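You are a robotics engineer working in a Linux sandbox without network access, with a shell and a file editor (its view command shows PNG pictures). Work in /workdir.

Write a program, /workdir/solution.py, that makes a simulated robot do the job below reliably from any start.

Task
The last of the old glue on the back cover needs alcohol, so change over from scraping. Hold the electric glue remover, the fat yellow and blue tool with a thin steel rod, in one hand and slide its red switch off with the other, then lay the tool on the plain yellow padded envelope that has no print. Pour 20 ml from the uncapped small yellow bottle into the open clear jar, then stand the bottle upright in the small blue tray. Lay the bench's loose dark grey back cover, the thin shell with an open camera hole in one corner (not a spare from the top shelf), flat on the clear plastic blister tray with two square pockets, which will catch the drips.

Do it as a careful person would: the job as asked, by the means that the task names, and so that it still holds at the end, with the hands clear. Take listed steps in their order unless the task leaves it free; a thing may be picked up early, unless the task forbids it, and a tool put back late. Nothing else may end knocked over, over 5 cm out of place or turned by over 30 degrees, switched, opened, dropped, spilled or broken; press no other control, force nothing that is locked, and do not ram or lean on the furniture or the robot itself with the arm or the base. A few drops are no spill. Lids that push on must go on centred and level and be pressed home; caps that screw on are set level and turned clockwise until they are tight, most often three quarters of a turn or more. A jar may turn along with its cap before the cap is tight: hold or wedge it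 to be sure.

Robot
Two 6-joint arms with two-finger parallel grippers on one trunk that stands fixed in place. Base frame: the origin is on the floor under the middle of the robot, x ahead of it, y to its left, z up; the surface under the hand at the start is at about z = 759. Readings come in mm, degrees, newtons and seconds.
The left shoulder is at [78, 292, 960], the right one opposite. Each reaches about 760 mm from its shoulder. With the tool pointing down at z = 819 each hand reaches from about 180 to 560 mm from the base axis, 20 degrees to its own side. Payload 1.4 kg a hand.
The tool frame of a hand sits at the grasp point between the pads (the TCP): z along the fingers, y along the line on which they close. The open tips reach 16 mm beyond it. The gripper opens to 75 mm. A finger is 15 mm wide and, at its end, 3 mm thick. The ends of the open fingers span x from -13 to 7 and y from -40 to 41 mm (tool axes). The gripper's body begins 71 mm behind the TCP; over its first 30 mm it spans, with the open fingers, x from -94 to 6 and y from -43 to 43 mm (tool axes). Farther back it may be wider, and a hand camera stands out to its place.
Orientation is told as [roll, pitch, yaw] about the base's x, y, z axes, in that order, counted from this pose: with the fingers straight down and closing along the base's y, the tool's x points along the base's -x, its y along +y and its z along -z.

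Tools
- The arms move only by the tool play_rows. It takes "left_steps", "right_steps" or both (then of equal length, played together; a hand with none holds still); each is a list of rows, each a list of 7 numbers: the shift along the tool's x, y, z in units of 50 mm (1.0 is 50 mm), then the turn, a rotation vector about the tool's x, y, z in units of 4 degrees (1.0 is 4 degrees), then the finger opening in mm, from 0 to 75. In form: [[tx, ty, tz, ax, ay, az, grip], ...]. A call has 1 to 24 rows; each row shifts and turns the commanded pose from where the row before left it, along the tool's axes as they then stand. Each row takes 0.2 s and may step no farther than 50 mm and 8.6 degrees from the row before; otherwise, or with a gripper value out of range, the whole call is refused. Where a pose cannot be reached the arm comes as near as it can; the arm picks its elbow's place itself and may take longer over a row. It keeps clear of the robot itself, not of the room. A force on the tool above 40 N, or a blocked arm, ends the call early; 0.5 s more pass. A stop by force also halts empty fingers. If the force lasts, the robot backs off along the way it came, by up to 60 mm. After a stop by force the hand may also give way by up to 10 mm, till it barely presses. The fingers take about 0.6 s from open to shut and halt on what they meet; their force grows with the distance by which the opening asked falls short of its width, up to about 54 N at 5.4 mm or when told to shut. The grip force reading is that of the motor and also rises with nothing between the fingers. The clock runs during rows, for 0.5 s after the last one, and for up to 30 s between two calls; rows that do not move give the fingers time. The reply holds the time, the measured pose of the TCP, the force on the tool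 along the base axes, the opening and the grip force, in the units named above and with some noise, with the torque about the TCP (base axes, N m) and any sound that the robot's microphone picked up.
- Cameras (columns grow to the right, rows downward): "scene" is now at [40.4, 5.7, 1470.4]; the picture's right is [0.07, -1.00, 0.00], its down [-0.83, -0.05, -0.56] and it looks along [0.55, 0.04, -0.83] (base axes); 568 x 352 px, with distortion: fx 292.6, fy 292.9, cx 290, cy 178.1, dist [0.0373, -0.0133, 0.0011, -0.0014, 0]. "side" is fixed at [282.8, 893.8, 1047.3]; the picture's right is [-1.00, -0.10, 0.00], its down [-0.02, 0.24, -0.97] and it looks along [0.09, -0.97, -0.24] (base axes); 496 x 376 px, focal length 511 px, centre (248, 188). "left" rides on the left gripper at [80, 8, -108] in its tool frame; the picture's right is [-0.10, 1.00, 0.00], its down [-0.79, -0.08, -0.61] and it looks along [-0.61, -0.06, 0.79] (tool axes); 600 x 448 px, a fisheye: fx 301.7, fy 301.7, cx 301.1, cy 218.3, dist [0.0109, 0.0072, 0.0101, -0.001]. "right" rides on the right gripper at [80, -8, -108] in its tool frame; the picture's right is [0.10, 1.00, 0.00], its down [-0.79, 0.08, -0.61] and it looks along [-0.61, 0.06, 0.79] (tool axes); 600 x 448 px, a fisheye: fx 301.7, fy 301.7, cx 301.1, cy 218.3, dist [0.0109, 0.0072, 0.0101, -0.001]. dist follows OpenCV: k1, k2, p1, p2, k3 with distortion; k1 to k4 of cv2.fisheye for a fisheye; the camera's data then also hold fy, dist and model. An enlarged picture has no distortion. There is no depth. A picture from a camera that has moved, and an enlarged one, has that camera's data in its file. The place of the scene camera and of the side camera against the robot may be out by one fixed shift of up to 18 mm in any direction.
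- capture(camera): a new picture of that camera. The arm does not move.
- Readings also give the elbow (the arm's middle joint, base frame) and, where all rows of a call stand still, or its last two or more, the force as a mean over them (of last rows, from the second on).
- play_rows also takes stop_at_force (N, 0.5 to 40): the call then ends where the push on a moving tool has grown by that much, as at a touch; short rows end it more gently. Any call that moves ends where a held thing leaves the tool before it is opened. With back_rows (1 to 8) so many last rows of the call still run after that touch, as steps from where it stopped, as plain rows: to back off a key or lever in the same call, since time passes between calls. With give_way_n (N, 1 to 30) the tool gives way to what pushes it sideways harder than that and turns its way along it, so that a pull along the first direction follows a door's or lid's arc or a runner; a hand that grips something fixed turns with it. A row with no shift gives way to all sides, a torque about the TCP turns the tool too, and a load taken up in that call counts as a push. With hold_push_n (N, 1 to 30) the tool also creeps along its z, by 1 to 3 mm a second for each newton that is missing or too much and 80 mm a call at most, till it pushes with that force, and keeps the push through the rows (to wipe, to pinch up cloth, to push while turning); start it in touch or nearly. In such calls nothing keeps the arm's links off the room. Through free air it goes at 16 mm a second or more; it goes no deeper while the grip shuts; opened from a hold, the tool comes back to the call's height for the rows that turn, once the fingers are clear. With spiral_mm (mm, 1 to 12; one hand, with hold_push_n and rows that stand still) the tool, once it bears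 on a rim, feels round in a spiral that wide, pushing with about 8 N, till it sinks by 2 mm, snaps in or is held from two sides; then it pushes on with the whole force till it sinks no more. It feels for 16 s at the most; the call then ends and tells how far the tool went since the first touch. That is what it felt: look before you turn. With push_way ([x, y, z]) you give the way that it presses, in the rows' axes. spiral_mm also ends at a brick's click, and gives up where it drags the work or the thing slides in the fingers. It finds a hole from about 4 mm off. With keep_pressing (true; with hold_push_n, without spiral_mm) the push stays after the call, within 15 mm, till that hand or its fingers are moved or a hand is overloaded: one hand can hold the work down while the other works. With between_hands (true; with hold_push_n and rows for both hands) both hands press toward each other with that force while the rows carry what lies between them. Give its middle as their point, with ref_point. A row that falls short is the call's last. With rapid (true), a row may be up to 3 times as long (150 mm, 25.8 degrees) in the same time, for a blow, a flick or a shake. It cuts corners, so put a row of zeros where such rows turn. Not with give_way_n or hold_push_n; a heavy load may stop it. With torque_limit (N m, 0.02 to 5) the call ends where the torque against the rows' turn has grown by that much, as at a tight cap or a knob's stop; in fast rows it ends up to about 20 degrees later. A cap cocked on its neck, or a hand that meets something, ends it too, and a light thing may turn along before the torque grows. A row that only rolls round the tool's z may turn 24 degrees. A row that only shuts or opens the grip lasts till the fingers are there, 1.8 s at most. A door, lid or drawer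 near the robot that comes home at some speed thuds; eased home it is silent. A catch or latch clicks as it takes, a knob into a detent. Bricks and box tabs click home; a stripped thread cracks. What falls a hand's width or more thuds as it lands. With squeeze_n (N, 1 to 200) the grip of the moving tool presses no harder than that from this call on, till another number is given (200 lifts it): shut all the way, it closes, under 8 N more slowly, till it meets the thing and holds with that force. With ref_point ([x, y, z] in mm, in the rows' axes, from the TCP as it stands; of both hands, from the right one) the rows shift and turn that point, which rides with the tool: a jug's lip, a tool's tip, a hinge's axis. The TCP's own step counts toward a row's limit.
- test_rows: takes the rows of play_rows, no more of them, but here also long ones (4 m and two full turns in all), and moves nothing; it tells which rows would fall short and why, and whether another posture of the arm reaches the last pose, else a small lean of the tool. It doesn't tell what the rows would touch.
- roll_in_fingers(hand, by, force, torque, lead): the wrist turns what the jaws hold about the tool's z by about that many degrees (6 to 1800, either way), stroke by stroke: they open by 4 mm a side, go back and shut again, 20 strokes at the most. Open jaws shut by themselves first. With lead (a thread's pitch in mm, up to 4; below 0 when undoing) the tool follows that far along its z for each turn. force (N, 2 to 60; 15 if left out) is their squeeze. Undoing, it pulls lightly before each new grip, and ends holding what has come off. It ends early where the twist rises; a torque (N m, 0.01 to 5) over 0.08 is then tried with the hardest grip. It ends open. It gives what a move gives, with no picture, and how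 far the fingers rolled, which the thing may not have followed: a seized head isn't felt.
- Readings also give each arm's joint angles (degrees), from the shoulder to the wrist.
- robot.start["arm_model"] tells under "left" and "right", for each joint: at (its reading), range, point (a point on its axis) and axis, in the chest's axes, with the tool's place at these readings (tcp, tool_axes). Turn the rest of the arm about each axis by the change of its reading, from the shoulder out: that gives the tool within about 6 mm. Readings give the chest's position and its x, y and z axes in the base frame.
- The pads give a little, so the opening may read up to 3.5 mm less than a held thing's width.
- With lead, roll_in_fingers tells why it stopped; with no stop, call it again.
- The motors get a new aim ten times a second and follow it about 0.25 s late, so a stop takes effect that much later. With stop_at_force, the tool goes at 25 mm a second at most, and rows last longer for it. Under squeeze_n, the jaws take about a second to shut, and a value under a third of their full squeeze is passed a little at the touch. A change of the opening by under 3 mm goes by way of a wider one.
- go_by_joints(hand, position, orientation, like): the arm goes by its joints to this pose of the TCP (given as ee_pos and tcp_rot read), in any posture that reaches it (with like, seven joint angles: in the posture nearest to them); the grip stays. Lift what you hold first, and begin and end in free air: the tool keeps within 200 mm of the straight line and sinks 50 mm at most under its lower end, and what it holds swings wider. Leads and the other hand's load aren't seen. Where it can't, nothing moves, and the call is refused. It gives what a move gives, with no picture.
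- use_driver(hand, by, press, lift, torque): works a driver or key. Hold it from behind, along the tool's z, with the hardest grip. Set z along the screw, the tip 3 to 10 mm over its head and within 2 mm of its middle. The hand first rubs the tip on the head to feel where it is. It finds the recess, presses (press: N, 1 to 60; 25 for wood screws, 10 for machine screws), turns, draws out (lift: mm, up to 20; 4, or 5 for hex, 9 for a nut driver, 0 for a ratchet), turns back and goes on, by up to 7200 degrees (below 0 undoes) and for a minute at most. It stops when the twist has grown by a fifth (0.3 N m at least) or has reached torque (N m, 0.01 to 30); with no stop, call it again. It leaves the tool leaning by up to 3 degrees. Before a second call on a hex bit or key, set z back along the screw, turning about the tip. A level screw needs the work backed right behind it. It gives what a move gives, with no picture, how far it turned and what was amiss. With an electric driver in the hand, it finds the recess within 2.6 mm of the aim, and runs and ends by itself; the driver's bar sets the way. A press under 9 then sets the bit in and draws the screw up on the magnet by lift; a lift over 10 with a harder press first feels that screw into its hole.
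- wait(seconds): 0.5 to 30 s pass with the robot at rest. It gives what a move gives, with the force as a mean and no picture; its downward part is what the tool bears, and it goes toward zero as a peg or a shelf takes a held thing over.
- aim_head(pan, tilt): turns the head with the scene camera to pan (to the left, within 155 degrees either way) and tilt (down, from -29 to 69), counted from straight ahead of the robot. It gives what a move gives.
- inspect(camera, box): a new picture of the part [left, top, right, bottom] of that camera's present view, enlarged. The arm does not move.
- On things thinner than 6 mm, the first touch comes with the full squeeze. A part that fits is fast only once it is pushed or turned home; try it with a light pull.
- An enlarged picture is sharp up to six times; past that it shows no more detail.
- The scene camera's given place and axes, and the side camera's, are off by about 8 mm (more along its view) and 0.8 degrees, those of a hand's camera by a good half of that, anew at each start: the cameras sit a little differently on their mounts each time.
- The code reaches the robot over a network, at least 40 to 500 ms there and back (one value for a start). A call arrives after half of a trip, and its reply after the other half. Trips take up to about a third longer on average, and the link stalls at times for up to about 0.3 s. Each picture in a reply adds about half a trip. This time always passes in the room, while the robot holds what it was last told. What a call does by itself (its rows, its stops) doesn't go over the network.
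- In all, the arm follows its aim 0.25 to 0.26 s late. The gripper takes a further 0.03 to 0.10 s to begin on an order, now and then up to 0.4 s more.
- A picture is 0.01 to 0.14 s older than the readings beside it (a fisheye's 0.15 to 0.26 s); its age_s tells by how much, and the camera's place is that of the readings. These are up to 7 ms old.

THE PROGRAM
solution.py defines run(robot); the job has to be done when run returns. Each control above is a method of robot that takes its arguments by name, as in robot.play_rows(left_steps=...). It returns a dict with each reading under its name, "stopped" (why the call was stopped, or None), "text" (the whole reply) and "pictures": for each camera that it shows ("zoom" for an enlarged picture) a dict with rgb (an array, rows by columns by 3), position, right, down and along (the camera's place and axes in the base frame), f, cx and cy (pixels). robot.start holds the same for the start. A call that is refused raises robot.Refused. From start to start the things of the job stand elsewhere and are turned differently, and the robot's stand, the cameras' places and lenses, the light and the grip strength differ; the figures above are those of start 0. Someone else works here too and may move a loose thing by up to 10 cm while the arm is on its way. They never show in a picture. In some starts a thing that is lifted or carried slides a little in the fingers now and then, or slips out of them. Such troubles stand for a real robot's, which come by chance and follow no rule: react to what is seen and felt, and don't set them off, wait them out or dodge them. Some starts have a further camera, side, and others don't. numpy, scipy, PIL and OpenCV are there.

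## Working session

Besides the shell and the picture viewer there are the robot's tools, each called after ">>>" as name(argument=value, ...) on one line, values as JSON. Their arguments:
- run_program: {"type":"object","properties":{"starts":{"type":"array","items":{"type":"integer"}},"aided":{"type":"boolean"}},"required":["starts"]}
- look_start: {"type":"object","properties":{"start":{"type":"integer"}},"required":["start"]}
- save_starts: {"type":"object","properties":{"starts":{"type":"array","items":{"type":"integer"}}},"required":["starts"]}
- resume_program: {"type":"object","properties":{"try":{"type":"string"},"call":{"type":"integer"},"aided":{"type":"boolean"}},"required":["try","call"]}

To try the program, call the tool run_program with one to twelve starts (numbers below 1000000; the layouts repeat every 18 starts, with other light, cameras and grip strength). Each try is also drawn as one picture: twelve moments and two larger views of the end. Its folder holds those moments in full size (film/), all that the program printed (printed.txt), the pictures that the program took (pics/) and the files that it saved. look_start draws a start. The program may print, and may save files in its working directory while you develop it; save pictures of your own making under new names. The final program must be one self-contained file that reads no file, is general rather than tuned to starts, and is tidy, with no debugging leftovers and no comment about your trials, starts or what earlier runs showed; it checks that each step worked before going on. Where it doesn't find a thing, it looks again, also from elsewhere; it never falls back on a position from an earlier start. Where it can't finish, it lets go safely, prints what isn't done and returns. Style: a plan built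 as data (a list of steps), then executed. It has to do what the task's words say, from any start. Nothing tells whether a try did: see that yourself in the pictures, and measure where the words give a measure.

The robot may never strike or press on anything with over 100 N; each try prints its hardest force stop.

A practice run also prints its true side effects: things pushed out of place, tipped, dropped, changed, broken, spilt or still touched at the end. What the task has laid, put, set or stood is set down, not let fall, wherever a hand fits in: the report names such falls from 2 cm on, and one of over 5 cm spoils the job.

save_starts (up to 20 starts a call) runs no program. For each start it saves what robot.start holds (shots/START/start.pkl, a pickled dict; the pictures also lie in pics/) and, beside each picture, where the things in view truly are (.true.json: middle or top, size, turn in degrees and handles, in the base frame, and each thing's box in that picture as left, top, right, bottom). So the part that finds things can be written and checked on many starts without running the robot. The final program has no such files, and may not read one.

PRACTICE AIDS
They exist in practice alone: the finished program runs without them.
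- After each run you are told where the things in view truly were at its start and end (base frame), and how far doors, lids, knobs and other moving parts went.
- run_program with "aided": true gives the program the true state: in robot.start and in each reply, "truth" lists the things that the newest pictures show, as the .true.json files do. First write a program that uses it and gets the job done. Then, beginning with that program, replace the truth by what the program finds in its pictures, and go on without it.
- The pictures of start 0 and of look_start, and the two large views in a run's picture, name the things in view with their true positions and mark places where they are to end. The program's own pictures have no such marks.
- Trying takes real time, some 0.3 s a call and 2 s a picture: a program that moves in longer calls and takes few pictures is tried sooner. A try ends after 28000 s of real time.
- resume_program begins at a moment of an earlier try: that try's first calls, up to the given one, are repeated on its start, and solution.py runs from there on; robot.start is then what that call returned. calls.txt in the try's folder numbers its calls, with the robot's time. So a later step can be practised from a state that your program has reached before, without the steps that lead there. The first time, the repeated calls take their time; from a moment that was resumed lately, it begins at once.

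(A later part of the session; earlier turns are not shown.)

>>> run_program(starts=[22,62,63,64,65,66,67,68,69,70])

```text
start 22: the program ran to its end; ended at 489 s after 323 calls; force stops 0; side effects: none; picture: runs/023_start22/film.png
truly, at the start (base frame, mm): electric glue remover middle [633.0, 179.0, 772.0], turned -38.0 degrees; wide padded envelope middle [422.0, 328.0, 761.0], turned 32.0 degrees; yellow needle bottle middle [393.0, -68.0, 806.0], turned -110.0 degrees; alcohol jar middle [468.0, -18.0, 791.0], turned -171.0 degrees; screw tray middle [378.0, 109.0, 765.0], turned 53.0 degrees; phone back cover middle [323.0, -272.0, 760.0], turned 14.0 degrees; two-pocket blister tray middle [510.0, -218.0, 761.0], turned 37.0 degrees; charging cable middle [636.0, -351.0, 763.0]; replacement screen middle [708.0, -207.0, 761.0], turned -29.0 degrees; clamping rubber band middle [745.0, -295.0, 766.0]; rubber-banded phone middle [745.0, -295.0, 766.0], turned -24.0 degrees; charging plug middle [646.0, -49.0, 767.0], turned -9.0 degrees; needle cap middle [550.0, 450.0, 783.0], turned -90.0 degrees; jar lid middle [550.0, 550.0, 765.0], turned -90.0 degrees; glue tube cap middle [780.0, -430.0, 773.0], turned -90.0 degrees; glue tube middle [790.0, -167.0, 772.0], turned -66.0 degrees
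truly, at the end (base frame, mm): electric glue remover middle [423.0, 330.0, 774.0], turned -59.0 degrees; wide padded envelope middle [423.0, 328.0, 760.0], turned 32.0 degrees; yellow needle bottle middle [376.0, 107.0, 809.0], turned 88.0 degrees; alcohol jar middle [468.0, -18.0, 791.0], turned -171.0 degrees; screw tray middle [378.0, 109.0, 765.0], turned 53.0 degrees; phone back cover middle [517.0, -211.0, 766.0], turned 49.0 degrees; two-pocket blister tray middle [522.0, -221.0, 761.0], turned 36.0 degrees; glue remover rod middle [463.0, 264.0, 775.0], turned to 658808.7 degrees (shut 0.0, open 360.0); needle cap middle [550.0, 450.0, 783.0], turned -90.0 degrees; jar lid middle [550.0, 550.0, 765.0], turned -90.0 degrees
truly, parts that move: glue remover switch slides from 0 (shut) to 6 (open) mm: 6 at the start, -0 to 6 on the way, 0 at the end; screwdriver swivel turns from 0 (shut) to 360 (open) degrees: 0 at the start, 0 to 0 on the way, 0 at the end; glue remover rod turns from 0 (shut) to 360 (open) degrees: 286175 at the start, 286175 to 658809 on the way, 658809 at the end; charging port slides from 0 (shut) to 0 (open) mm: 0 at the start, 0 to 0 on the way, 0 at the end
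Done: 19.9 of 20 ml poured

start 62: the program ran to its end; ended at 443 s after 318 calls; force stops 0; side effects: none; picture: runs/023_start62/film.png
truly, at the start (base frame, mm): electric glue remover middle [583.0, 179.0, 772.0], turned -38.0 degrees; glue remover switch middle [582.0, 179.0, 787.0], slid to 6.0 (shut 0.0, open 6.0); wide padded envelope middle [354.0, 385.0, 761.0], turned -150.0 degrees; yellow needle bottle middle [437.0, 86.0, 806.0], turned -18.0 degrees; alcohol jar middle [369.0, 188.0, 791.0], turned -173.0 degrees; screw tray middle [356.0, 6.0, 765.0], turned -161.0 degrees; phone back cover middle [284.0, -211.0, 760.0], turned 27.0 degrees; two-pocket blister tray middle [445.0, -180.0, 761.0], turned 176.0 degrees; charging cable middle [585.0, -351.0, 762.0]; replacement screen middle [658.0, -207.0, 761.0], turned -29.0 degrees; clamping rubber band middle [695.0, -295.0, 766.0]; rubber-banded phone middle [695.0, -295.0, 766.0], turned -24.0 degrees; charging plug middle [596.0, -49.0, 767.0], turned -9.0 degrees; charging board middle [652.0, -95.0, 761.0], turned -94.0 degrees; glue tube cap middle [730.0, -430.0, 773.0], turned -90.0 degrees; glue tube middle [740.0, -167.0, 772.0], turned -66.0 degrees
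truly, at the end (base frame, mm): electric glue remover middle [352.0, 390.0, 774.0], turned -60.0 degrees; wide padded envelope middle [354.0, 385.0, 760.0], turned -150.0 degrees; yellow needle bottle middle [359.0, 15.0, 809.0], turned -10.0 degrees; alcohol jar middle [369.0, 188.0, 791.0], turned -173.0 degrees; screw tray middle [356.0, 7.0, 765.0], turned -160.0 degrees; phone back cover middle [444.0, -181.0, 764.0], turned 176.0 degrees; two-pocket blister tray middle [446.0, -180.0, 761.0], turned 176.0 degrees; glue remover rod middle [391.0, 323.0, 775.0], turned to 605323.0 degrees (shut 0.0, open 360.0); needle cap middle [500.0, 450.0, 783.0], turned -90.0 degrees; jar lid middle [500.0, 550.0, 765.0], turned -90.0 degrees; charging cable middle [585.0, -351.0, 762.0]
truly, parts that move: glue remover switch slides from 0 (shut) to 6 (open) mm: 6 at the start, -0 to 6 on the way, 0 at the end; screwdriver swivel turns from 0 (shut) to 360 (open) degrees: 0 at the start, 0 to 0 on the way, 0 at the end; glue remover rod turns from 0 (shut) to 360 (open) degrees: 274043 at the start, 274043 to 605323 on the way, 605323 at the end; charging port slides from 0 (shut) to 0 (open) mm: -0 at the start, -0 to -0 on the way, -0 at the end
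Done: 19.8 of 20 ml poured

start 63: the program ran to its end; ended at 562 s after 352 calls; force stops 0; side effects: none; picture: runs/023_start63/film.png
truly, at the start (base frame, mm): electric glue remover middle [683.0, 79.0, 772.0], turned -38.0 degrees; glue remover switch middle [682.0, 79.0, 787.0], slid to 6.0 (shut 0.0, open 6.0); wide padded envelope middle [460.0, 213.0, 761.0], turned -100.0 degrees; yellow needle bottle middle [502.0, -18.0, 806.0], turned 50.0 degrees; alcohol jar middle [445.0, 62.0, 791.0], turned 2.0 degrees; screw tray middle [408.0, -36.0, 765.0], turned -106.0 degrees; phone back cover middle [414.0, -352.0, 760.0], turned -43.0 degrees; two-pocket blister tray middle [579.0, -328.0, 761.0], turned -6.0 degrees; needle cap middle [600.0, 350.0, 783.0], turned -90.0 degrees; jar lid middle [600.0, 450.0, 765.0], turned -90.0 degrees; charging cable middle [686.0, -451.0, 764.0]; charging plug middle [696.0, -149.0, 767.0], turned -9.0 degrees; replacement screen middle [758.0, -307.0, 761.0], turned -29.0 degrees; charging board middle [752.0, -195.0, 761.0], turned -94.0 degrees; opened phone middle [711.0, -52.0, 766.0], turned -9.0 degrees; red silicone mat top [788.0, -75.0, 762.0], turned -90.0 degrees
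truly, at the end (base frame, mm): electric glue remover middle [455.0, 211.0, 774.0], turned -9.0 degrees; glue remover switch middle [448.0, 212.0, 789.0], slid to 0.0 (shut 0.0, open 6.0); wide padded envelope middle [460.0, 213.0, 760.0], turned -100.0 degrees; yellow needle bottle middle [406.0, -26.0, 809.0], turned 67.0 degrees; alcohol jar middle [445.0, 62.0, 791.0], turned 2.0 degrees; screw tray middle [410.0, -34.0, 765.0], turned -106.0 degrees; phone back cover middle [586.0, -331.0, 766.0], turned 161.0 degrees; two-pocket blister tray middle [600.0, -324.0, 761.0], turned -1.0 degrees; jar lid middle [600.0, 450.0, 765.0], turned -90.0 degrees; needle cap middle [600.0, 350.0, 783.0], turned -90.0 degrees; glue remover rod middle [531.0, 198.0, 775.0], turned to 804136.3 degrees (shut 0.0, open 360.0)
truly, parts that move: glue remover switch slides from 0 (shut) to 6 (open) mm: 6 at the start, 0 to 6 on the way, 0 at the end; screwdriver swivel turns from 0 (shut) to 360 (open) degrees: 0 at the start, 0 to 0 on the way, 0 at the end; glue remover rod turns from 0 (shut) to 360 (open) degrees: 296959 at the start, 296959 to 804136 on the way, 804136 at the end; charging port slides from 0 (shut) to 0 (open) mm: -0 at the start, -0 to -0 on the way, -0 at the end
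Done: 19.5 of 20 ml poured

start 64: the program ran to its end; ended at 541 s after 352 calls; force stops 0; side effects: none; picture: runs/023_start64/film.png
truly, at the start (base frame, mm): electric glue remover middle [633.0, 229.0, 772.0], turned -38.0 degrees; wide padded envelope middle [378.0, 383.0, 761.0], turned 148.0 degrees; yellow needle bottle middle [446.0, 2.0, 806.0], turned 49.0 degrees; alcohol jar middle [502.0, 106.0, 791.0], turned 121.0 degrees; screw tray middle [380.0, 176.0, 765.0], turned 159.0 degrees; phone back cover middle [344.0, -234.0, 760.0], turned 14.0 degrees; two-pocket blister tray middle [486.0, -251.0, 761.0], turned -172.0 degrees; charging cable middle [635.0, -301.0, 762.0]; replacement screen middle [708.0, -157.0, 761.0], turned -29.0 degrees; clamping rubber band middle [745.0, -245.0, 766.0]; rubber-banded phone middle [745.0, -245.0, 766.0], turned -24.0 degrees; glue tube cap middle [780.0, -380.0, 773.0], turned -90.0 degrees; charging plug middle [646.0, 1.0, 767.0], turned -9.0 degrees; needle cap middle [550.0, 500.0, 783.0], turned -90.0 degrees; glue tube middle [790.0, -117.0, 772.0], turned -66.0 degrees
truly, at the end (base frame, mm): electric glue remover middle [376.0, 378.0, 774.0], turned 56.0 degrees; wide padded envelope middle [378.0, 383.0, 760.0], turned 148.0 degrees; yellow needle bottle middle [382.0, 177.0, 809.0], turned 78.0 degrees; alcohol jar middle [502.0, 106.0, 791.0], turned 122.0 degrees; screw tray middle [380.0, 176.0, 765.0], turned 159.0 degrees; phone back cover middle [486.0, -254.0, 764.0], turned 8.0 degrees; two-pocket blister tray middle [486.0, -251.0, 761.0], turned -172.0 degrees; glue remover rod middle [419.0, 442.0, 775.0], turned to 1003620.2 degrees (shut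 0.0, open 360.0); needle cap middle [550.0, 500.0, 783.0], turned -90.0 degrees; jar lid middle [550.0, 600.0, 765.0], turned -90.0 degrees
truly, parts that move: glue remover switch slides from 0 (shut) to 6 (open) mm: 6 at the start, 0 to 6 on the way, 0 at the end; screwdriver swivel turns from 0 (shut) to 360 (open) degrees: 0 at the start, 0 to 0 on the way, 0 at the end; glue remover rod turns from 0 (shut) to 360 (open) degrees: 272587 at the start, 272587 to 1.00362e+06 on the way, 1.00362e+06 at the end; charging port slides from 0 (shut) to 0 (open) mm: -0 at the start, -0 to -0 on the way, -0 at the end
31 take the tool is not in the hand
Done: 20.0 of 20 ml poured

start 65: the program ran to its end; ended at 505 s after 329 calls; force stops 0; side effects: none; picture: runs/023_start65/film.png
truly, at the start (base frame, mm): electric glue remover middle [533.0, 179.0, 772.0], turned -38.0 degrees; glue remover switch middle [532.0, 179.0, 787.0], slid to 6.0 (shut 0.0, open 6.0); wide padded envelope middle [317.0, 347.0, 761.0], turned -63.0 degrees; yellow needle bottle middle [362.0, 11.0, 806.0], turned -30.0 degrees; alcohol jar middle [326.0, 113.0, 791.0], turned 67.0 degrees; screw tray middle [263.0, -18.0, 765.0], turned 91.0 degrees; phone back cover middle [230.0, -274.0, 760.0], turned 7.0 degrees; two-pocket blister tray middle [403.0, -266.0, 761.0], turned -8.0 degrees; charging cable middle [535.0, -351.0, 762.0]; replacement screen middle [608.0, -207.0, 761.0], turned -29.0 degrees; clamping rubber band middle [645.0, -295.0, 766.0]; rubber-banded phone middle [645.0, -295.0, 766.0], turned -24.0 degrees; charging board middle [602.0, -95.0, 761.0], turned -94.0 degrees; charging plug middle [546.0, -49.0, 767.0], turned -9.0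 degrees; glue tube cap middle [680.0, -430.0, 773.0], turned -90.0 degrees; glue tube middle [690.0, -167.0, 772.0], turned -66.0 degrees
truly, at the end (base frame, mm): electric glue remover middle [318.0, 344.0, 774.0], turned 42.0 degrees; wide padded envelope middle [319.0, 346.0, 760.0], turned -63.0 degrees; yellow needle bottle middle [260.0, -16.0, 809.0], turned -6.0 degrees; alcohol jar middle [326.0, 113.0, 791.0], turned 67.0 degrees; screw tray middle [263.0, -18.0, 765.0], turned 91.0 degrees; phone back cover middle [398.0, -270.0, 764.0], turned 172.0 degrees; two-pocket blister tray middle [398.0, -267.0, 761.0], turned -9.0 degrees; glue remover rod middle [375.0, 395.0, 775.0], turned to 698798.4 degrees (shut 0.0, open 360.0); needle cap middle [450.0, 450.0, 783.0], turned -90.0 degrees; jar lid middle [450.0, 550.0, 765.0], turned -90.0 degrees; charging cable middle [535.0, -351.0, 762.0]; solder reel middle [622.0, 600.0, 771.0], turned -90.0 degrees
truly, parts that move: glue remover switch slides from 0 (shut) to 6 (open) mm: 6 at the start, -0 to 6 on the way, -0 at the end; screwdriver swivel turns from 0 (shut) to 360 (open) degrees: 0 at the start, 0 to 0 on the way, 0 at the end; glue remover rod turns from 0 (shut) to 360 (open) degrees: 289626 at the start, 289626 to 698798 on the way, 698798 at the end; charging port slides from 0 (shut) to 0 (open) mm: -0 at the start, -0 to -0 on the way, -0 at the end
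Done: 19.3 of 20 ml poured

start 66: the program ran to its end; ended at 564 s after 331 calls; force stops 0; side effects: none; picture: runs/023_start66/film.png
truly, at the start (base frame, mm): electric glue remover middle [633.0, 179.0, 772.0], turned -38.0 degrees; wide padded envelope middle [359.0, 306.0, 761.0], turned 158.0 degrees; yellow needle bottle middle [417.0, -98.0, 806.0], turned -81.0 degrees; alcohol jar middle [462.0, 87.0, 791.0], turned 127.0 degrees; screw tray middle [362.0, 70.0, 765.0], turned 125.0 degrees; phone back cover middle [336.0, -330.0, 760.0], turned 157.0 degrees; two-pocket blister tray middle [511.0, -265.0, 761.0], turned 176.0 degrees; charging cable middle [636.0, -352.0, 762.0]; replacement screen middle [708.0, -207.0, 761.0], turned -29.0 degrees; clamping rubber band middle [745.0, -295.0, 766.0]; rubber-banded phone middle [745.0, -295.0, 766.0], turned -24.0 degrees; charging plug middle [646.0, -49.0, 767.0], turned -9.0 degrees; charging board middle [702.0, -95.0, 761.0], turned -94.0 degrees; needle cap middle [550.0, 450.0, 783.0], turned -90.0 degrees; jar lid middle [550.0, 550.0, 765.0], turned -90.0 degrees; glue tube cap middle [780.0, -430.0, 773.0], turned -90.0 degrees
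truly, at the end (base frame, mm): electric glue remover middle [361.0, 303.0, 774.0], turned 68.0 degrees; wide padded envelope middle [360.0, 306.0, 760.0], turned 158.0 degrees; yellow needle bottle middle [364.0, 70.0, 809.0], turned -44.0 degrees; alcohol jar middle [462.0, 87.0, 791.0], turned 127.0 degrees; screw tray middle [362.0, 70.0, 765.0], turned 124.0 degrees; phone back cover middle [512.0, -264.0, 764.0], turned -4.0 degrees; two-pocket blister tray middle [514.0, -265.0, 761.0], turned 176.0 degrees; glue remover rod middle [391.0, 375.0, 775.0], turned to 664904.4 degrees (shut 0.0, open 360.0); needle cap middle [550.0, 450.0, 783.0], turned -90.0 degrees; jar lid middle [550.0, 550.0, 765.0], turned -90.0 degrees; charging cable middle [636.0, -352.0, 762.0]
truly, parts that move: glue remover switch slides from 0 (shut) to 6 (open) mm: 6 at the start, 0 to 6 on the way, 0 at the end; screwdriver swivel turns from 0 (shut) to 360 (open) degrees: 0 at the start, 0 to 0 on the way, 0 at the end; glue remover rod turns from 0 (shut) to 360 (open) degrees: 287361 at the start, 287361 to 664904 on the way, 664904 at the end; charging port slides from 0 (shut) to 0 (open) mm: -0 at the start, -0 to -0 on the way, -0 at the end; top pedestal drawer slides from 0 (shut) to 455 (open) mm: 0 at the start, 0 to 0 on the way, 0 at the end
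Done: 18.9 of 20 ml poured
276 take the cover is no longer where it was seen

start 67: the program ran to its end; ended at 553 s after 357 calls; force stops 0; side effects: none; picture: runs/023_start67/film.png
truly, at the start (base frame, mm): electric glue remover middle [583.0, 229.0, 772.0], turned -38.0 degrees; glue remover switch middle [582.0, 229.0, 787.0], slid to 6.0 (shut 0.0, open 6.0); wide padded envelope middle [318.0, 362.0, 761.0], turned 176.0 degrees; yellow needle bottle middle [400.0, -7.0, 806.0], turned 149.0 degrees; alcohol jar middle [477.0, 115.0, 791.0], turned 137.0 degrees; screw tray middle [271.0, 155.0, 765.0], turned -2.0 degrees; phone back cover middle [298.0, -119.0, 760.0], turned 103.0 degrees; two-pocket blister tray middle [470.0, -223.0, 761.0], turned -159.0 degrees; charging cable middle [587.0, -303.0, 763.0]; clamping rubber band middle [695.0, -245.0, 766.0]; rubber-banded phone middle [695.0, -245.0, 766.0], turned -24.0 degrees; replacement screen middle [658.0, -157.0, 761.0], turned -29.0 degrees; glue tube cap middle [730.0, -380.0, 773.0], turned -90.0 degrees; charging board middle [652.0, -45.0, 761.0], turned -94.0 degrees; charging plug middle [596.0, 1.0, 767.0], turned -9.0 degrees; glue tube middle [740.0, -117.0, 772.0], turned -66.0 degrees
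truly, at the end (base frame, mm): electric glue remover middle [317.0, 356.0, 774.0], turned 85.0 degrees; wide padded envelope middle [318.0, 362.0, 760.0], turned 176.0 degrees; yellow needle bottle middle [269.0, 154.0, 809.0], turned -24.0 degrees; alcohol jar middle [477.0, 115.0, 791.0], turned 137.0 degrees; screw tray middle [271.0, 155.0, 765.0], turned -2.0 degrees; phone back cover middle [466.0, -227.0, 767.0], turned 21.0 degrees; two-pocket blister tray middle [467.0, -224.0, 761.0], turned -158.0 degrees; glue remover rod middle [323.0, 433.0, 775.0], turned to 642603.2 degrees (shut 0.0, open 360.0); needle cap middle [500.0, 500.0, 783.0], turned -90.0 degrees; jar lid middle [500.0, 600.0, 765.0], turned -90.0 degrees; charging cable middle [586.0, -303.0, 763.0]
truly, parts that move: glue remover switch slides from 0 (shut) to 6 (open) mm: 6 at the start, -0 to 6 on the way, 0 at the end; screwdriver swivel turns from 0 (shut) to 360 (open) degrees: 0 at the start, 0 to 0 on the way, 0 at the end; glue remover rod turns from 0 (shut) to 360 (open) degrees: 277117 at the start, 277117 to 642603 on the way, 642603 at the end; charging port slides from 0 (shut) to 0 (open) mm: -0 at the start, -0 to -0 on the way, -0 at the end
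Done: 19.2 of 20 ml poured
295 lay the cover is not in the hand

start 68: the program ran to its end; ended at 1166 s after 625 calls; force stops 6, the hardest at 40 N; side effects: rinse cup was pushed out of place; blister tray was pushed out of place; picture: runs/023_start68/film.png
truly, at the start (base frame, mm): electric glue remover middle [633.0, 229.0, 772.0], turned -38.0 degrees; glue remover switch middle [632.0, 229.0, 787.0], slid to 6.0 (shut 0.0, open 6.0); wide padded envelope middle [364.0, 382.0, 761.0], turned -28.0 degrees; yellow needle bottle middle [455.0, 105.0, 806.0], turned -163.0 degrees; alcohol jar middle [517.0, 227.0, 791.0], turned 53.0 degrees; screw tray middle [398.0, 26.0, 765.0], turned -15.0 degrees; phone back cover middle [350.0, -196.0, 760.0], turned -17.0 degrees; two-pocket blister tray middle [531.0, -205.0, 762.0], turned 65.0 degrees; charging cable middle [636.0, -300.0, 763.0]; replacement screen middle [708.0, -157.0, 761.0], turned -29.0 degrees; clamping rubber band middle [745.0, -245.0, 766.0]; rubber-banded phone middle [745.0, -245.0, 766.0], turned -24.0 degrees; glue tube cap middle [780.0, -380.0, 773.0], turned -90.0 degrees; charging plug middle [646.0, 1.0, 767.0], turned -9.0 degrees; charging board middle [702.0, -45.0, 761.0], turned -94.0 degrees; needle cap middle [550.0, 500.0, 783.0], turned -90.0 degrees
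truly, at the end (base frame, mm): electric glue remover middle [365.0, 380.0, 774.0], turned 63.0 degrees; wide padded envelope middle [364.0, 382.0, 760.0], turned -28.0 degrees; yellow needle bottle middle [387.0, 68.0, 809.0], turned -146.0 degrees; alcohol jar middle [574.0, 270.0, 791.0], turned 36.0 degrees; screw tray middle [406.0, 61.0, 765.0], turned 1.0 degrees; phone back cover middle [349.0, -192.0, 760.0], turned -17.0 degrees; two-pocket blister tray middle [553.0, -150.0, 762.0], turned 59.0 degrees; glue remover rod middle [401.0, 449.0, 775.0], turned to 671071.0 degrees (shut 0.0, open 360.0); needle cap middle [550.0, 500.0, 783.0], turned -90.0 degrees; jar lid middle [550.0, 600.0, 765.0], turned -90.0 degrees
truly, parts that move: glue remover switch slides from 0 (shut) to 6 (open) mm: 6 at the start, -0 to 6 on the way, 0 at the end; screwdriver swivel turns from 0 (shut) to 360 (open) degrees: 0 at the start, 0 to 0 on the way, 0 at the end; glue remover rod turns from 0 (shut) to 360 (open) degrees: 291567 at the start, 291567 to 671071 on the way, 671071 at the end; charging port slides from 0 (shut) to 0 (open) mm: -0 at the start, -0.1 to -0 on the way, -0.1 at the end
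294 pour only 2 ml could be poured
Done: 19.4 of 20 ml poured
477 lay the right arm was stopped on its way
484 lay the blister is not where it was seen
536 lay the blister is not where it was seen
553 lay the blister is not where it was seen
602 lay there is no clear way to the blister within reach
609 lay the blister is not where it was seen
Not done: lay the back cover on the blister tray (the blister is not where it was seen)

start 69: the program ran to its end; ended at 477 s after 316 calls; force stops 0; side effects: none; picture: runs/023_start69/film.png
truly, at the start (base frame, mm): electric glue remover middle [583.0, 179.0, 772.0], turned -38.0 degrees; wide padded envelope middle [402.0, 332.0, 761.0], turned 80.0 degrees; yellow needle bottle middle [412.0, -51.0, 806.0], turned 84.0 degrees; alcohol jar middle [381.0, 30.0, 791.0], turned -22.0 degrees; screw tray middle [333.0, -65.0, 765.0], turned 10.0 degrees; phone back cover middle [323.0, -265.0, 760.0], turned -31.0 degrees; two-pocket blister tray middle [470.0, -180.0, 761.0], turned -161.0 degrees; charging cable middle [586.0, -352.0, 763.0]; replacement screen middle [658.0, -207.0, 761.0], turned -29.0 degrees; clamping rubber band middle [695.0, -295.0, 766.0]; rubber-banded phone middle [695.0, -295.0, 766.0], turned -24.0 degrees; charging plug middle [596.0, -49.0, 767.0], turned -9.0 degrees; charging board middle [652.0, -95.0, 761.0], turned -94.0 degrees; glue tube cap middle [730.0, -430.0, 773.0], turned -90.0 degrees; glue tube middle [740.0, -167.0, 772.0], turned -66.0 degrees; SIM tray middle [691.0, -66.0, 763.0], turned -103.0 degrees
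truly, at the end (base frame, mm): electric glue remover middle [401.0, 335.0, 774.0], turned -10.0 degrees; glue remover switch middle [394.0, 336.0, 789.0], slid to 0.0 (shut 0.0, open 6.0); wide padded envelope middle [402.0, 332.0, 760.0], turned 80.0 degrees; yellow needle bottle middle [333.0, -64.0, 809.0], turned 85.0 degrees; alcohol jar middle [381.0, 30.0, 791.0], turned -22.0 degrees; screw tray middle [333.0, -65.0, 765.0], turned 10.0 degrees; phone back cover middle [486.0, -189.0, 766.0], turned 24.0 degrees; two-pocket blister tray middle [480.0, -186.0, 761.0], turned -161.0 degrees; needle cap middle [500.0, 450.0, 783.0], turned -90.0 degrees; jar lid middle [500.0, 550.0, 765.0], turned -90.0 degrees; glue remover rod middle [477.0, 321.0, 775.0], turned to 605666.8 degrees (shut 0.0, open 360.0); charging cable middle [587.0, -352.0, 765.0]
truly, parts that move: glue remover switch slides from 0 (shut) to 6 (open) mm: 6 at the start, -0 to 6 on the way, 0 at the end; screwdriver swivel turns from 0 (shut) to 360 (open) degrees: 0 at the start, 0 to 0 on the way, 0 at the end; glue remover rod turns from 0 (shut) to 360 (open) degrees: 284072 at the start, 284072 to 605667 on the way, 605667 at the end; charging port slides from 0 (shut) to 0 (open) mm: -0 at the start, -0 to -0 on the way, -0 at the end
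Done: 19.5 of 20 ml poured

start 70: the program ran to its end; ended at 481 s after 325 calls; force stops 0; side effects: none; picture: runs/023_start70/film.png
truly, at the start (base frame, mm): electric glue remover middle [583.0, 179.0, 772.0], turned -38.0 degrees; wide padded envelope middle [448.0, 305.0, 761.0], turned 2.0 degrees; yellow needle bottle middle [440.0, -16.0, 806.0], turned 112.0 degrees; alcohol jar middle [408.0, 128.0, 791.0], turned -172.0 degrees; screw tray middle [273.0, -30.0, 765.0], turned -148.0 degrees; phone back cover middle [295.0, -181.0, 760.0], turned -19.0 degrees; two-pocket blister tray middle [435.0, -286.0, 761.0], turned -1.0 degrees; charging cable middle [585.0, -351.0, 762.0]; replacement screen middle [658.0, -207.0, 761.0], turned -29.0 degrees; clamping rubber band middle [695.0, -295.0, 766.0]; rubber-banded phone middle [695.0, -295.0, 766.0], turned -24.0 degrees; charging plug middle [596.0, -49.0, 767.0], turned -9.0 degrees; charging board middle [652.0, -95.0, 761.0], turned -94.0 degrees; glue tube cap middle [730.0, -430.0, 773.0], turned -90.0 degrees; glue tube middle [740.0, -167.0, 772.0], turned -66.0 degrees; SIM tray middle [691.0, -66.0, 763.0], turned -103.0 degrees
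truly, at the end (base frame, mm): electric glue remover middle [448.0, 309.0, 774.0], turned -73.0 degrees; glue remover switch middle [446.0, 315.0, 789.0], slid to 0.0 (shut 0.0, open 6.0); wide padded envelope middle [448.0, 305.0, 760.0], turned 2.0 degrees; yellow needle bottle middle [271.0, -30.0, 809.0], turned -86.0 degrees; alcohol jar middle [408.0, 128.0, 791.0], turned -172.0 degrees; screw tray middle [273.0, -30.0, 765.0], turned -148.0 degrees; phone back cover middle [432.0, -278.0, 764.0], turned 179.0 degrees; two-pocket blister tray middle [432.0, -286.0, 761.0], turned -1.0 degrees; needle cap middle [500.0, 450.0, 783.0], turned -90.0 degrees; jar lid middle [500.0, 550.0, 765.0], turned -90.0 degrees; glue remover rod middle [470.0, 234.0, 775.0], turned to 649221.1 degrees (shut 0.0, open 360.0); charging cable middle [585.0, -351.0, 762.0]
truly, parts that move: glue remover switch slides from 0 (shut) to 6 (open) mm: 6 at the start, -0 to 6 on the way, 0 at the end; screwdriver swivel turns from 0 (shut) to 360 (open) degrees: 0 at the start, 0 to 0 on the way, 0 at the end; glue remover rod turns from 0 (shut) to 360 (open) degrees: 280891 at the start, 280891 to 649221 on the way, 649221 at the end; charging port slides from 0 (shut) to 0 (open) mm: -0 at the start, -0 to -0 on the way, -0 at the end
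Done: 20.1 of 20 ml poured
```

```bash
cd /workdir/dev; grep -n "#\|!!\|>> [a-z_]* \['[a-z]*', '[a-z]*'\] \|>> pour\|>> meter" ../runs/023_start68/log.txt | cut -c1-230
```

```text
2:0 >> park ['left', 'right'] cpu 1 wall 1
16:13 >> take ['tool', 'envelope'] cpu 52 wall 233
17:13 >> approach ['tool', 'envelope'] cpu 52 wall 233
90:70 >> lay ['tool', 'envelope'] cpu 78 wall 468
125:97 >> take ['bottle', 'tray'] cpu 107 wall 610
126:97 >> approach ['bottle', 'tray'] cpu 107 wall 610
156:121 >> pour [20] cpu 111 wall 657
167:131 >> meter ['', '', 20] cpu 118 wall 709
404:293 !! meter Trouble('only 2 ml could be poured')
407:294 !! pour Trouble('only 2 ml could be poured')
408:294 >> pour [20] cpu 177 wall 1310
419:304 >> meter ['', '', 20] cpu 184 wall 1371
551:409 >> lay ['bottle', 'tray'] cpu 215 wall 1695
589:440 >> take ['cover', 'blister'] cpu 225 wall 1775
590:440 >> approach ['cover', 'blister'] cpu 225 wall 1775
620:463 >> lay ['cover', 'blister'] cpu 239 wall 1831
626:468   # play_rows stopped in row 1 (right hand): the force on the tool passed its limit at 40 N (the readings are from after the stop); the commanded pose is now the measured one []
632:473   # play_rows stopped in row 15 (right hand): the force on the tool passed its limit at 40 N (the readings are from after the stop); the commanded pose is now the measured one []
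635:476   # play_rows stopped in row 2 (right hand): the force on the tool passed its limit at 40 N (the readings are from after the stop); the commanded pose is now the measured one []
638:477 !! look Trouble('the right arm was stopped on its way')
639:477 !! lay Trouble('the right arm was stopped on its way')
640:477 >> lay ['cover', 'blister'] cpu 279 wall 1946
648:484 !! look Trouble('the blister is not where it was seen')
649:484 !! lay Trouble('the blister is not where it was seen')
667:498 >> park ['left', 'right'] cpu 318 wall 2076
669:499 >> take ['cover', 'blister'] cpu 318 wall 2078
670:499 >> park ['left', 'right'] cpu 318 wall 2078
673:505 >> approach ['cover', 'blister'] cpu 327 wall 2094
703:527 >> lay ['cover', 'blister'] cpu 341 wall 2157
708:532   # play_rows stopped in row 3 (right hand): the force on the tool passed its limit at 40 N (the readings are from after the stop); the commanded pose is now the measured one []
714:536 !! look Trouble('the blister is not where it was seen')
715:536 !! lay Trouble('the blister is not where it was seen')
716:536 >> lay ['cover', 'blister'] cpu 378 wall 2256
717:536 >> park ['left', 'right'] cpu 378 wall 2256
718:537   # play_rows stopped in row 6 (right hand): the force on the tool passed its limit at 40 N (the readings are from after the stop); the commanded pose is now the measured one []
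731:553 !! look Trouble('the blister is not where it was seen')
732:553 !! lay Trouble('the blister is not where it was seen')
735:554   # play_rows stopped in row 5 (right hand): the force on the tool passed its limit at 40 N (the readings are from after the stop); the commanded pose is now the measured one []
754:570 >> park ['left', 'right'] cpu 424 wall 2452
756:571 >> take ['cover', 'blister'] cpu 424 wall 2456
757:571 >> park ['left', 'right'] cpu 424 wall 2456
760:577 >> approach ['cover', 'blister'] cpu 433 wall 2470
790:599 >> lay ['cover', 'blister'] cpu 446 wall 2523
794:602 !! lay Trouble('there is no clear way to the blister within reach')
795:602 >> lay ['cover', 'blister'] cpu 452 wall 2539
803:609 !! look Trouble('the blister is not where it was seen')
804:609 !! lay Trouble('the blister is not where it was seen')
823:624 >> park ['left', 'right'] cpu 483 wall 2637
```

View /workdir/runs/023_start68/film.png

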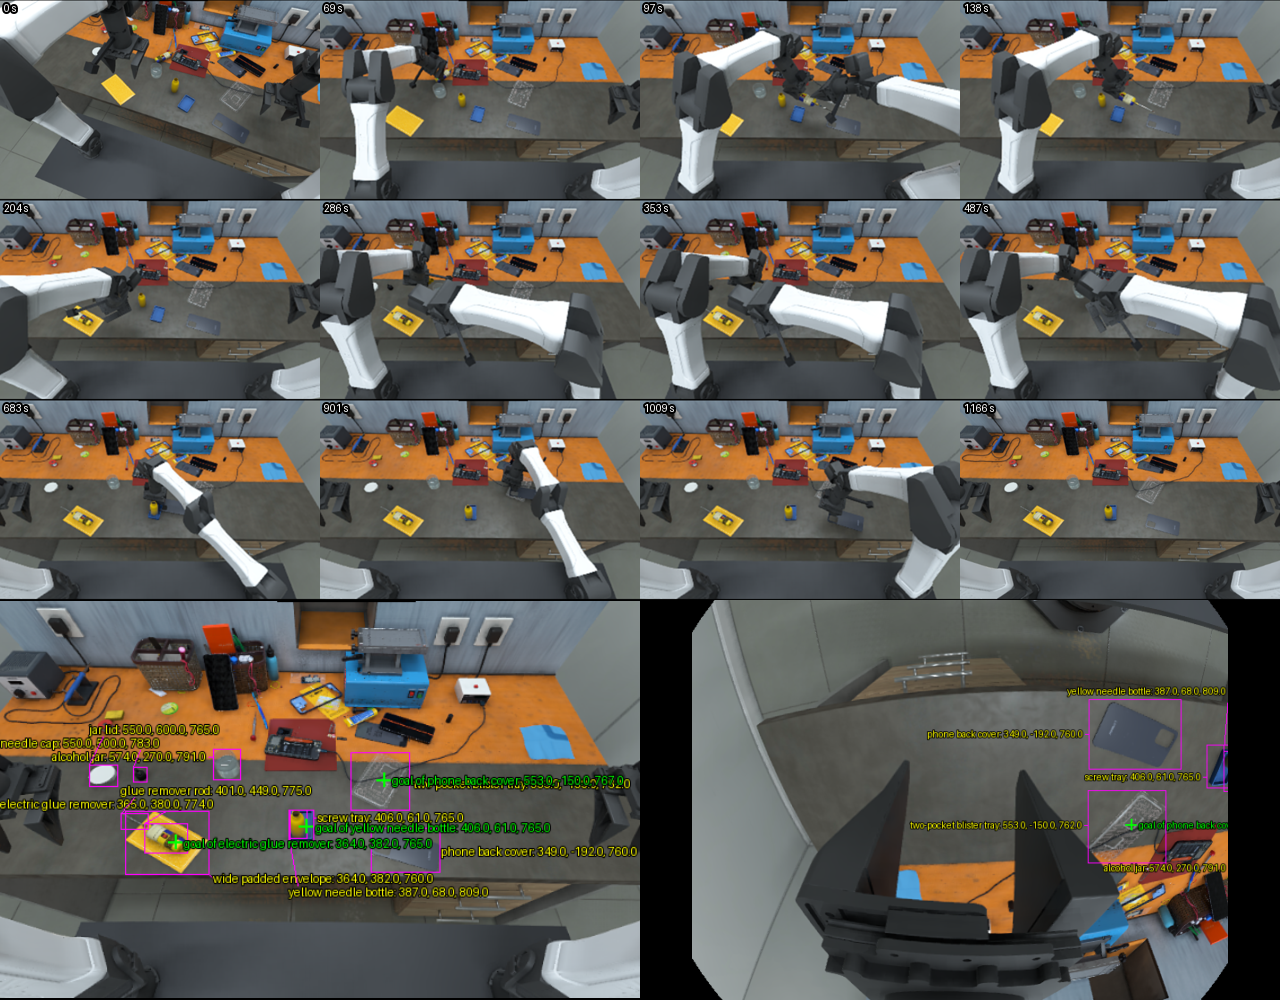

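```bash
cd /workdir/dev; sed -n '156,215p' ../runs/023_start68/log.txt | grep -v ">> check_hold" | cut -c1-175
```

```text
121 >> pour [20] cpu 111 wall 657
121 >> look ['left', 'jar', ''] cpu 112 wall 658
122    mv l travel 11 at [401.5 197.6 929.1] lag [-0.1 -1.2 -1.7] [ 0.2  0.6 -0.5] F [5.0, -3.4, 0.0] w 34.5 16.7 t 240.9
123 see jar spot 0.90 [518.8 227.9 758.7] tilt [-0.4 -0.2] yaw 6.6 ('d', [-1.6, 2.9, 1.8])
124    mv l grip 3 at [401.2 197.6 928.8] lag [-0.4 -1.2 -2. ] [ 0.1  0.5 -0.1] F [2.0, -2.8, -0.7] w 33.7 56.7 t 244.1
125 see bottle check_hold 0.79 [399.8 196.9 878.9] tilt [0.9 0.1] yaw -112.0 
125    grip [-0.8  0.4 49.9] z [-31.4   0.2 -47.9] y [ 0.2 57.3  0.1]
127    mv l travel 38 at [524.1 267.  918.1] lag [0.6 0.6 4.6] [ 0.6 -0.3 -0.4] F [0.1, -0.7, 0.7] w 33.7 56.6 t 254.3
128    mv r travel 15 at [243.1 101.5 951. ] lag [-0.4  1.6  2.3] [0.2 0.3 0.1] F [0.3, -0.7, -0.2] w 74.9 0.1 t 259.1
130 see jar watch 0.95 [509.8 270.6 794.1] tilt [-0.1 -5.4] yaw 3.5 ('d', [-7.9, 43.1, 36.3])
131 >> meter ['', '', 20] cpu 118 wall 709
132 gauge 0.00 level 27.15 sharp 0.68/0.69 tilt 25.6 t 260.9
133 see bottle check_hold 0.79 [527.5 289.3 873.1] tilt [ -4.  -24.5] yaw 108.5 
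133    grip [-0.9  0.4 49.9] z [-31.5   0.1 -47.9] y [ 0.2 57.3  0. ]
134 see jar spot 0.95 [517.2 230.  755. ] tilt [-0.8  0.2] yaw 6.5 ('d', [-0.5, 2.6, -2.8])
135    mv l settle 5 at [517.6 274.2 871.1] lag [-3.8  0.3 -6.1] [-0.2  1.1  0.1] F [-0.4, 0.7, -1.6] w 33.6 56.2 t 269.7
136    mv l settle 1 at [521.3 274.4 876.9] lag [-3.7 -0.6 -6. ] [-0.3  1.   0.3] F [4.5, 1.0, -0.1] w 33.6 56.3 t 270.7
137 gauge -0.06 level 27.13 sharp 0.68/0.69 tilt 34.7 t 270.7
138 see bottle check_hold 0.79 [525.4 303.4 836.4] tilt [ -4.6 -32.3] yaw 111.4 
138    grip [-0.9  0.4 50. ] z [-31.5   0.1 -47.9] y [ 0.2 57.3  0. ]
139 see jar spot 0.93 [514.5 230.7 754.5] tilt [ 1.9 -2. ] yaw 6.3 ('d', [-0.4, 0.2, -0.6])
140    mv l settle 5 at [525.  278.6 874.2] lag [-4.4  1.8  1.4] [-0.4  0.3  0. ] F [-4.2, 0.0, 0.5] w 33.6 56.7 t 275.4
141    mv l settle 1 at [525.9 275.3 866. ] lag [-4.5  0.5  0.8] [-0.2  0.2 -0.2] F [-5.2, 0.9, 0.3] w 33.6 55.9 t 276.4
142 gauge 0.05 level 27.16 sharp 0.67/0.69 tilt 45.2 t 276.4
143 see bottle check_hold 0.79 [531.5 310.9 831.4] tilt [ -6.3 -40.1] yaw 114.6 
143    grip [-0.9  0.4 50. ] z [-31.5   0.  -47.9] y [ 0.2 57.3 -0.1]
144 see jar spot 0.93 [519.1 227.7 756.1] tilt [-0.4 -0.3] yaw 6.0 ('d', [0.5, 1.2, 0.2])
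145    mv l settle 4 at [530.6 279.8 860.5] lag [-0.6 -0.1  4.5] [-0.3 -0.2  0.1] F [-0.6, -0.4, 0.4] w 33.6 56.5 t 280.6
146    mv l settle 1 at [528.1 280.5 854.9] lag [ 0.3 -0.4  3.1] [-0.6 -0.1  0.2] F [-4.2, 2.2, 0.6] w 33.6 56.5 t 281.6
147 gauge 0.00 level 27.15 sharp 0.69/0.69 tilt 54.6 t 281.6
148 see bottle check_hold 0.79 [534.3 321.1 826.3] tilt [ -7.  -45.9] yaw 119.6 
148    grip [-0.8  0.3 50. ] z [-31.2  -0.2 -48.1] y [ 0.2 57.3 -0.3]
149 see jar spot 0.94 [518.7 227.4 757.2] tilt [-0.2  0.3] yaw 4.4 ('d', [0.5, 0.2, 0.9])
150    mv l settle 3 at [528.4 283.7 851.2] lag [ 0.1 -0.   2.7] [-0.6  0.1  0.3] F [1.6, 0.9, 0.6] w 33.6 56.1 t 285.4
151 gauge 0.07 level 27.18 sharp 0.69/0.69 tilt 61.7 t 285.4
152 see bottle check_hold 0.79 [536.1 327.3 828.2] tilt [ -8.8 -49.6] yaw 124.1 
152    grip [-0.8  0.3 49.8] z [-31.2  -0.3 -48.1] y [ 0.2 57.3 -0.5]
153 see jar spot 0.96 [518.6 228.1 757.9] tilt [-0.2  0. ] yaw 3.7 ('d', [0.3, 0.2, 0.9])
154    mv l settle 3 at [528.6 283.9 850.3] lag [-0.9 -1.   1.5] [-0.6  0.   0.3] F [1.1, -0.1, 1.0] w 33.6 55.8 t 289.6
155 gauge -0.05 level 27.13 sharp 0.69/0.69 tilt 67.5 t 289.6
156 see bottle check_hold 0.79 [537.2 329.4 831.7] tilt [-10.  -51.9] yaw 129.3 
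156    grip [-0.8  0.2 49.9] z [-31.1  -0.5 -48.1] y [ 0.2 57.3 -0.7]
157 see jar spot 0.95 [518.4 227.9 758.5] tilt [-0.1  0.1] yaw 5.6 ('d', [0.1, -0.3, 0.5])
158    mv l tilt_by 1 at [528.5 284.3 849.9] lag [-1.  -0.9  1.2] [-0.5  0.1  0.1] F [-4.9, 2.7, 0.1] w 33.6 55.6 t 293.2
159 gauge -0.01 level 27.15 sharp 0.68/0.69 tilt 68.9 t 293.2
160 see bottle check_hold 0.78 [537.3 329.8 831.8] tilt [-10.3 -52.1] yaw 129.8 
160    grip [-0.6  0.1 49.8] z [-30.3  -0.7 -48.6] y [ 0.2 57.3 -1. ]
161 see jar spot 0.96 [518.4 227.8 758.4] tilt [-0. -0.] yaw 4.7 ('d', [0.1, -0.2, -0.0])
162    mv l tilt_by 1 at [530.  284.8 851.8] lag [ 0.4 -0.6  3.3] [-0.7 -0.3  0.1] F [-0.7, 0.2, 0.6] w 33.6 56.1 t 296.6
163 gauge 0.00 level 27.15 sharp 0.70/0.69 tilt 69.4 t 296.6
164 see bottle check_hold 0.78 [539.4 330.5 834.5] tilt [-10.9 -52.4] yaw 131.3 
```

```bash
cd /workdir/dev; sed -n '589,650p' ../runs/023_start68/log.txt | grep -v ">> check_hold" | cut -c1-175
```

```text
440 >> take ['cover', 'blister'] cpu 225 wall 1775
440 >> approach ['cover', 'blister'] cpu 225 wall 1775
440 >> park ['left'] cpu 225 wall 1776
442    mv l travel 13 at [259.8 469.6 987.9] lag [-0.2 -0.4  2.9] [ 0.7  0.2 -0.4] F [3.0, 1.7, 2.4] w 75.0 0.1 t 631.7
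442 >> look ['right', 'cover', ''] cpu 225 wall 1782
443    mv r travel 8 at [ 413.8 -224.9  906.6] lag [-2.7 -2.4  1.6] [ 0.2  0.4 -0.8] F [-6.3, -1.9, -1.9] w 57.7 0.1 t 635.8
444 see cover spot 1.00 [ 360.1 -179.1  757.7] tilt [-3.8 -2.7] yaw -15.5 ('d', [17.4, 21.3, -1.3])
445    mv r settle 4 at [ 388.6 -147.5  851.1] lag [ 2.4 -0.2  1. ] [ 0.2 -0.2 -0.1] F [2.8, 0.8, 1.3] w 57.7 0.1 t 647.1
446    mv r settle 1 at [ 380.4 -143.1  845.2] lag [ 1.9 -1.3  0. ] [-0.   0.1 -0.2] F [1.3, 0.1, 1.5] w 57.7 0.1 t 648.1
447 see cover spot 1.00 [ 349.7 -177.1  760.6] tilt [ 0.3 -1. ] yaw -15.6 ('d', [-0.5, 8.9, 1.0])
448    mv r settle 2 at [ 383.6 -133.9  807.7] lag [ 5.2 -0.3  4.1] [-0.  -0.8  0. ] F [1.1, -0.3, 3.0] w 57.7 0.0 t 651.4
449    mv r settle 1 at [ 380.7 -133.9  799.8] lag [ 5.3 -0.3  4. ] [-0.2 -0.7 -0.2] F [0.2, -1.1, 1.6] w 57.7 0.0 t 652.4
450 see cover spot 1.00 [ 350.  -177.   760.5] tilt [ 0.1 -0.3] yaw -15.5 ('d', [-0.2, 1.5, -0.5])
451    mv r settle 1 at [ 379.  -132.9  793.3] lag [ 4.2 -0.5  3.9] [ 0.1 -0.5 -0.2] F [-2.0, -0.8, 2.2] w 57.7 0.1 t 655.3
452    mv r lower 2 at [ 379.4 -132.1  787. ] lag [3.9 0.2 4.2] [ 0.1 -0.4 -0.3] F [1.7, 0.5, 0.9] w 57.7 0.1 t 656.5
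453    mv r lower 1 at [ 379.5 -131.8  782.9] lag [3.6 0.8 4.2] [ 0.2 -0.3 -0.3] F [0.5, 0.1, 2.0] w 57.7 0.0 t 657.5
454    mv r lower 1 at [ 379.2 -132.   779.5] lag [2.9 1.1 3.3] [ 0.1 -0.1 -0.3] F [0.0, -0.1, 1.2] w 57.7 0.0 t 658.5
455    mv r lower 1 at [ 379.7 -131.4  777.7] lag [3.4 1.7 3.5] [ 0.1 -0.2 -0.3] F [0.5, -0.2, 2.2] w 57.7 0.1 t 659.5
456    mv r lower 1 at [ 379.8 -131.6  777.5] lag [3.5 1.5 5.3] [ 0.1 -0.2 -0.3] F [-1.1, -0.7, 3.4] w 57.7 0.0 t 660.5
457    mv r lower 1 at [ 379.8 -131.4  777.4] lag [3.5 1.7 7.2] [ 0.1 -0.2 -0.3] F [0.5, 0.3, 3.0] w 57.5 0.0 t 661.6
458    mv r lower 1 at [ 379.8 -131.4  777.2] lag [3.5 1.7 9. ] [ 0.1 -0.3 -0.3] F [-0.2, 0.2, 5.2] w 57.5 0.1 t 662.6
458 lowered 0.5
459    mv r grip 3 at [ 380.2 -131.9  777.4] lag [3.9 1.2 9.2] [ 0.2 -0.3 -0.2] F [2.1, 1.3, 6.1] w 37.2 57.7 t 664.2
460    mv r take 5 at [ 375.3 -134.8  786.5] lag [-1.  -1.7 -6.7] [-0.4  0.6 -0.2] F [0.6, 0.3, -2.3] w 37.2 58.2 t 666.0
461 see cover check_hold 0.96 [ 344.7 -180.5  770.1] tilt [1.  0.5] yaw -15.0 
461    grip [17.5 51.9 17.4] z [  0.   -0.  -57.3] y [-57.3   0.4  -0. ]
462    mv r take 4 at [ 374.6 -136.3  837.2] lag [-1.7 -3.2 -6. ] [-0.4  0.7 -0.2] F [0.8, 0.0, -1.9] w 37.2 58.0 t 668.2
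463 see cover check_hold 1.00 [ 343.9 -182.1  821. ] tilt [1.1 0.8] yaw -14.9 
463    grip [17.6 51.8 17.4] z [  0.    0.2 -57.3] y [-57.3   0.5  -0. ]
463 >> lay ['cover', 'blister'] cpu 239 wall 1831
463 >> look ['right', 'blister', ''] cpu 239 wall 1831
464    mv r travel 17 at [477.5  26.7 824.6] lag [45.5 36.5 10.4] [  9.3 -10.5   0. ] F [-8.3, -8.0, 0.3] w 37.2 58.6 t 673.8
465 see blister spot 0.11 [708.5 133.7 760. ] tilt [-2.4 -2.3] yaw -177.3 ('d', [33.9, 29.8, 1.0])
466 see blister spot 0.80 [751.5 214.3 765.6] tilt [1.9 0.8] yaw 167.9 ('d', [76.8, 110.4, 6.6])
466 >> look ['right', 'blister', ''] cpu 257 wall 1865
468   # play_rows stopped in row 1 (right hand): the force on the tool passed its limit at 40 N (the readings are from after the stop); the commanded pose is now the measured 
468    mv r travel 25 at [455.6  37.  799.2] lag [0. 0. 0.] [-0. -0.  0.] F [7.6, 6.2, 0.8] w 37.2 57.8 t 699.9
469    mv r travel 3 at [414.2  33.5 800.8] lag [-1.4 -3.5 -8.4] [-1.   1.2  0.2] F [9.1, 9.2, -1.3] w 37.2 58.0 t 701.3
470    mv r travel 16 at [440.3  35.3 793.9] lag [33.  37.1 12.9] [ 8.5 -8.8  0.1] F [3.8, 5.2, 3.6] w 37.2 58.2 t 705.6
471 see blister spot 0.37 [707.8 168.4 780.8] tilt [-1.1 -0.5] yaw -82.5 ('d', [-45.5, -46.6, 3.3])
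472 see blister spot 0.55 [680.4 143.4 764.8] tilt [ 1.4 -3.4] yaw 175.0 ('d', [-72.8, -71.6, -12.8])
473   # play_rows stopped in row 15 (right hand): the force on the tool passed its limit at 40 N (the readings are from after the stop); the commanded pose is now the measured
473    mv r travel 29 at [477.4  15.4 795.1] lag [0. 0. 0.] [ 0. -0. -0.] F [3.7, 3.6, -0.7] w 37.2 57.8 t 731.0
474    mv r travel 3 at [474.1 -26.2 835.7] lag [-3.3 -1.6  0.6] [-0.7  1.3  0.2] F [10.9, 7.9, 1.0] w 37.2 57.9 t 732.4
476   # play_rows stopped in row 2 (right hand): the force on the tool passed its limit at 40 N (the readings are from after the stop); the commanded pose is now the measured 
476    mv r travel 27 at [538.6 -85.4 785.5] lag [0. 0. 0.] [ 0.  0. -0.] F [-5.8, -2.2, -1.4] w 37.2 58.4 t 739.4
477    mv r travel 4 at [ 491.2 -124.3  821.2] lag [-7.4  1.1 -4.3] [-0.7  2.4  0.3] F [9.9, 5.4, -0.4] w 37.2 58.3 t 741.0
477 !! look Trouble('the right arm was stopped on its way')
477 !! lay Trouble('the right arm was stopped on its way')
477 >> lay ['cover', 'blister'] cpu 279 wall 1946
477 >> look ['right', 'blister', ''] cpu 279 wall 1946
478    mv r travel 18 at [421.7  13.6 786.4] lag [14.4 15.4  5.4] [ 4.6 -3.8  0.5] F [-10.7, -11.0, -1.4] w 37.2 57.7 t 746.0
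479 see blister spot 0.41 [702.2 163.2 782.8] tilt [-0.8 -0.8] yaw -86.5 ('d', [-51.1, -51.9, 5.3])
480 see blister spot 0.39 [675.4 162.7 765.3] tilt [ 0.6 -0.3] yaw 168.1 ('d', [-77.9, -52.3, -12.3])
482    mv r travel 29 at [498.6 -57.4 779.5] lag [26.4 30.1 18.2] [ 5.9 -8.2  0.6] F [-16.8, -7.1, 3.8] w 37.2 57.8 t 773.0
483 see blister spot 0.14 [742.  158.9 782.8] tilt [1.2 0.6] yaw -19.1 ('d', [-11.2, -56.1, 5.2])
484 see blister spot 0.04 [849.7 211.  770.9] tilt [ 1.9 -0.6] yaw -53.8 ('d', [96.4, -4.0, -6.6])
484 !! look Trouble('the blister is not where it was seen')
484 !! lay Trouble('the blister is not where it was seen')
484 >> clear_away [] cpu 317 wall 2037
```

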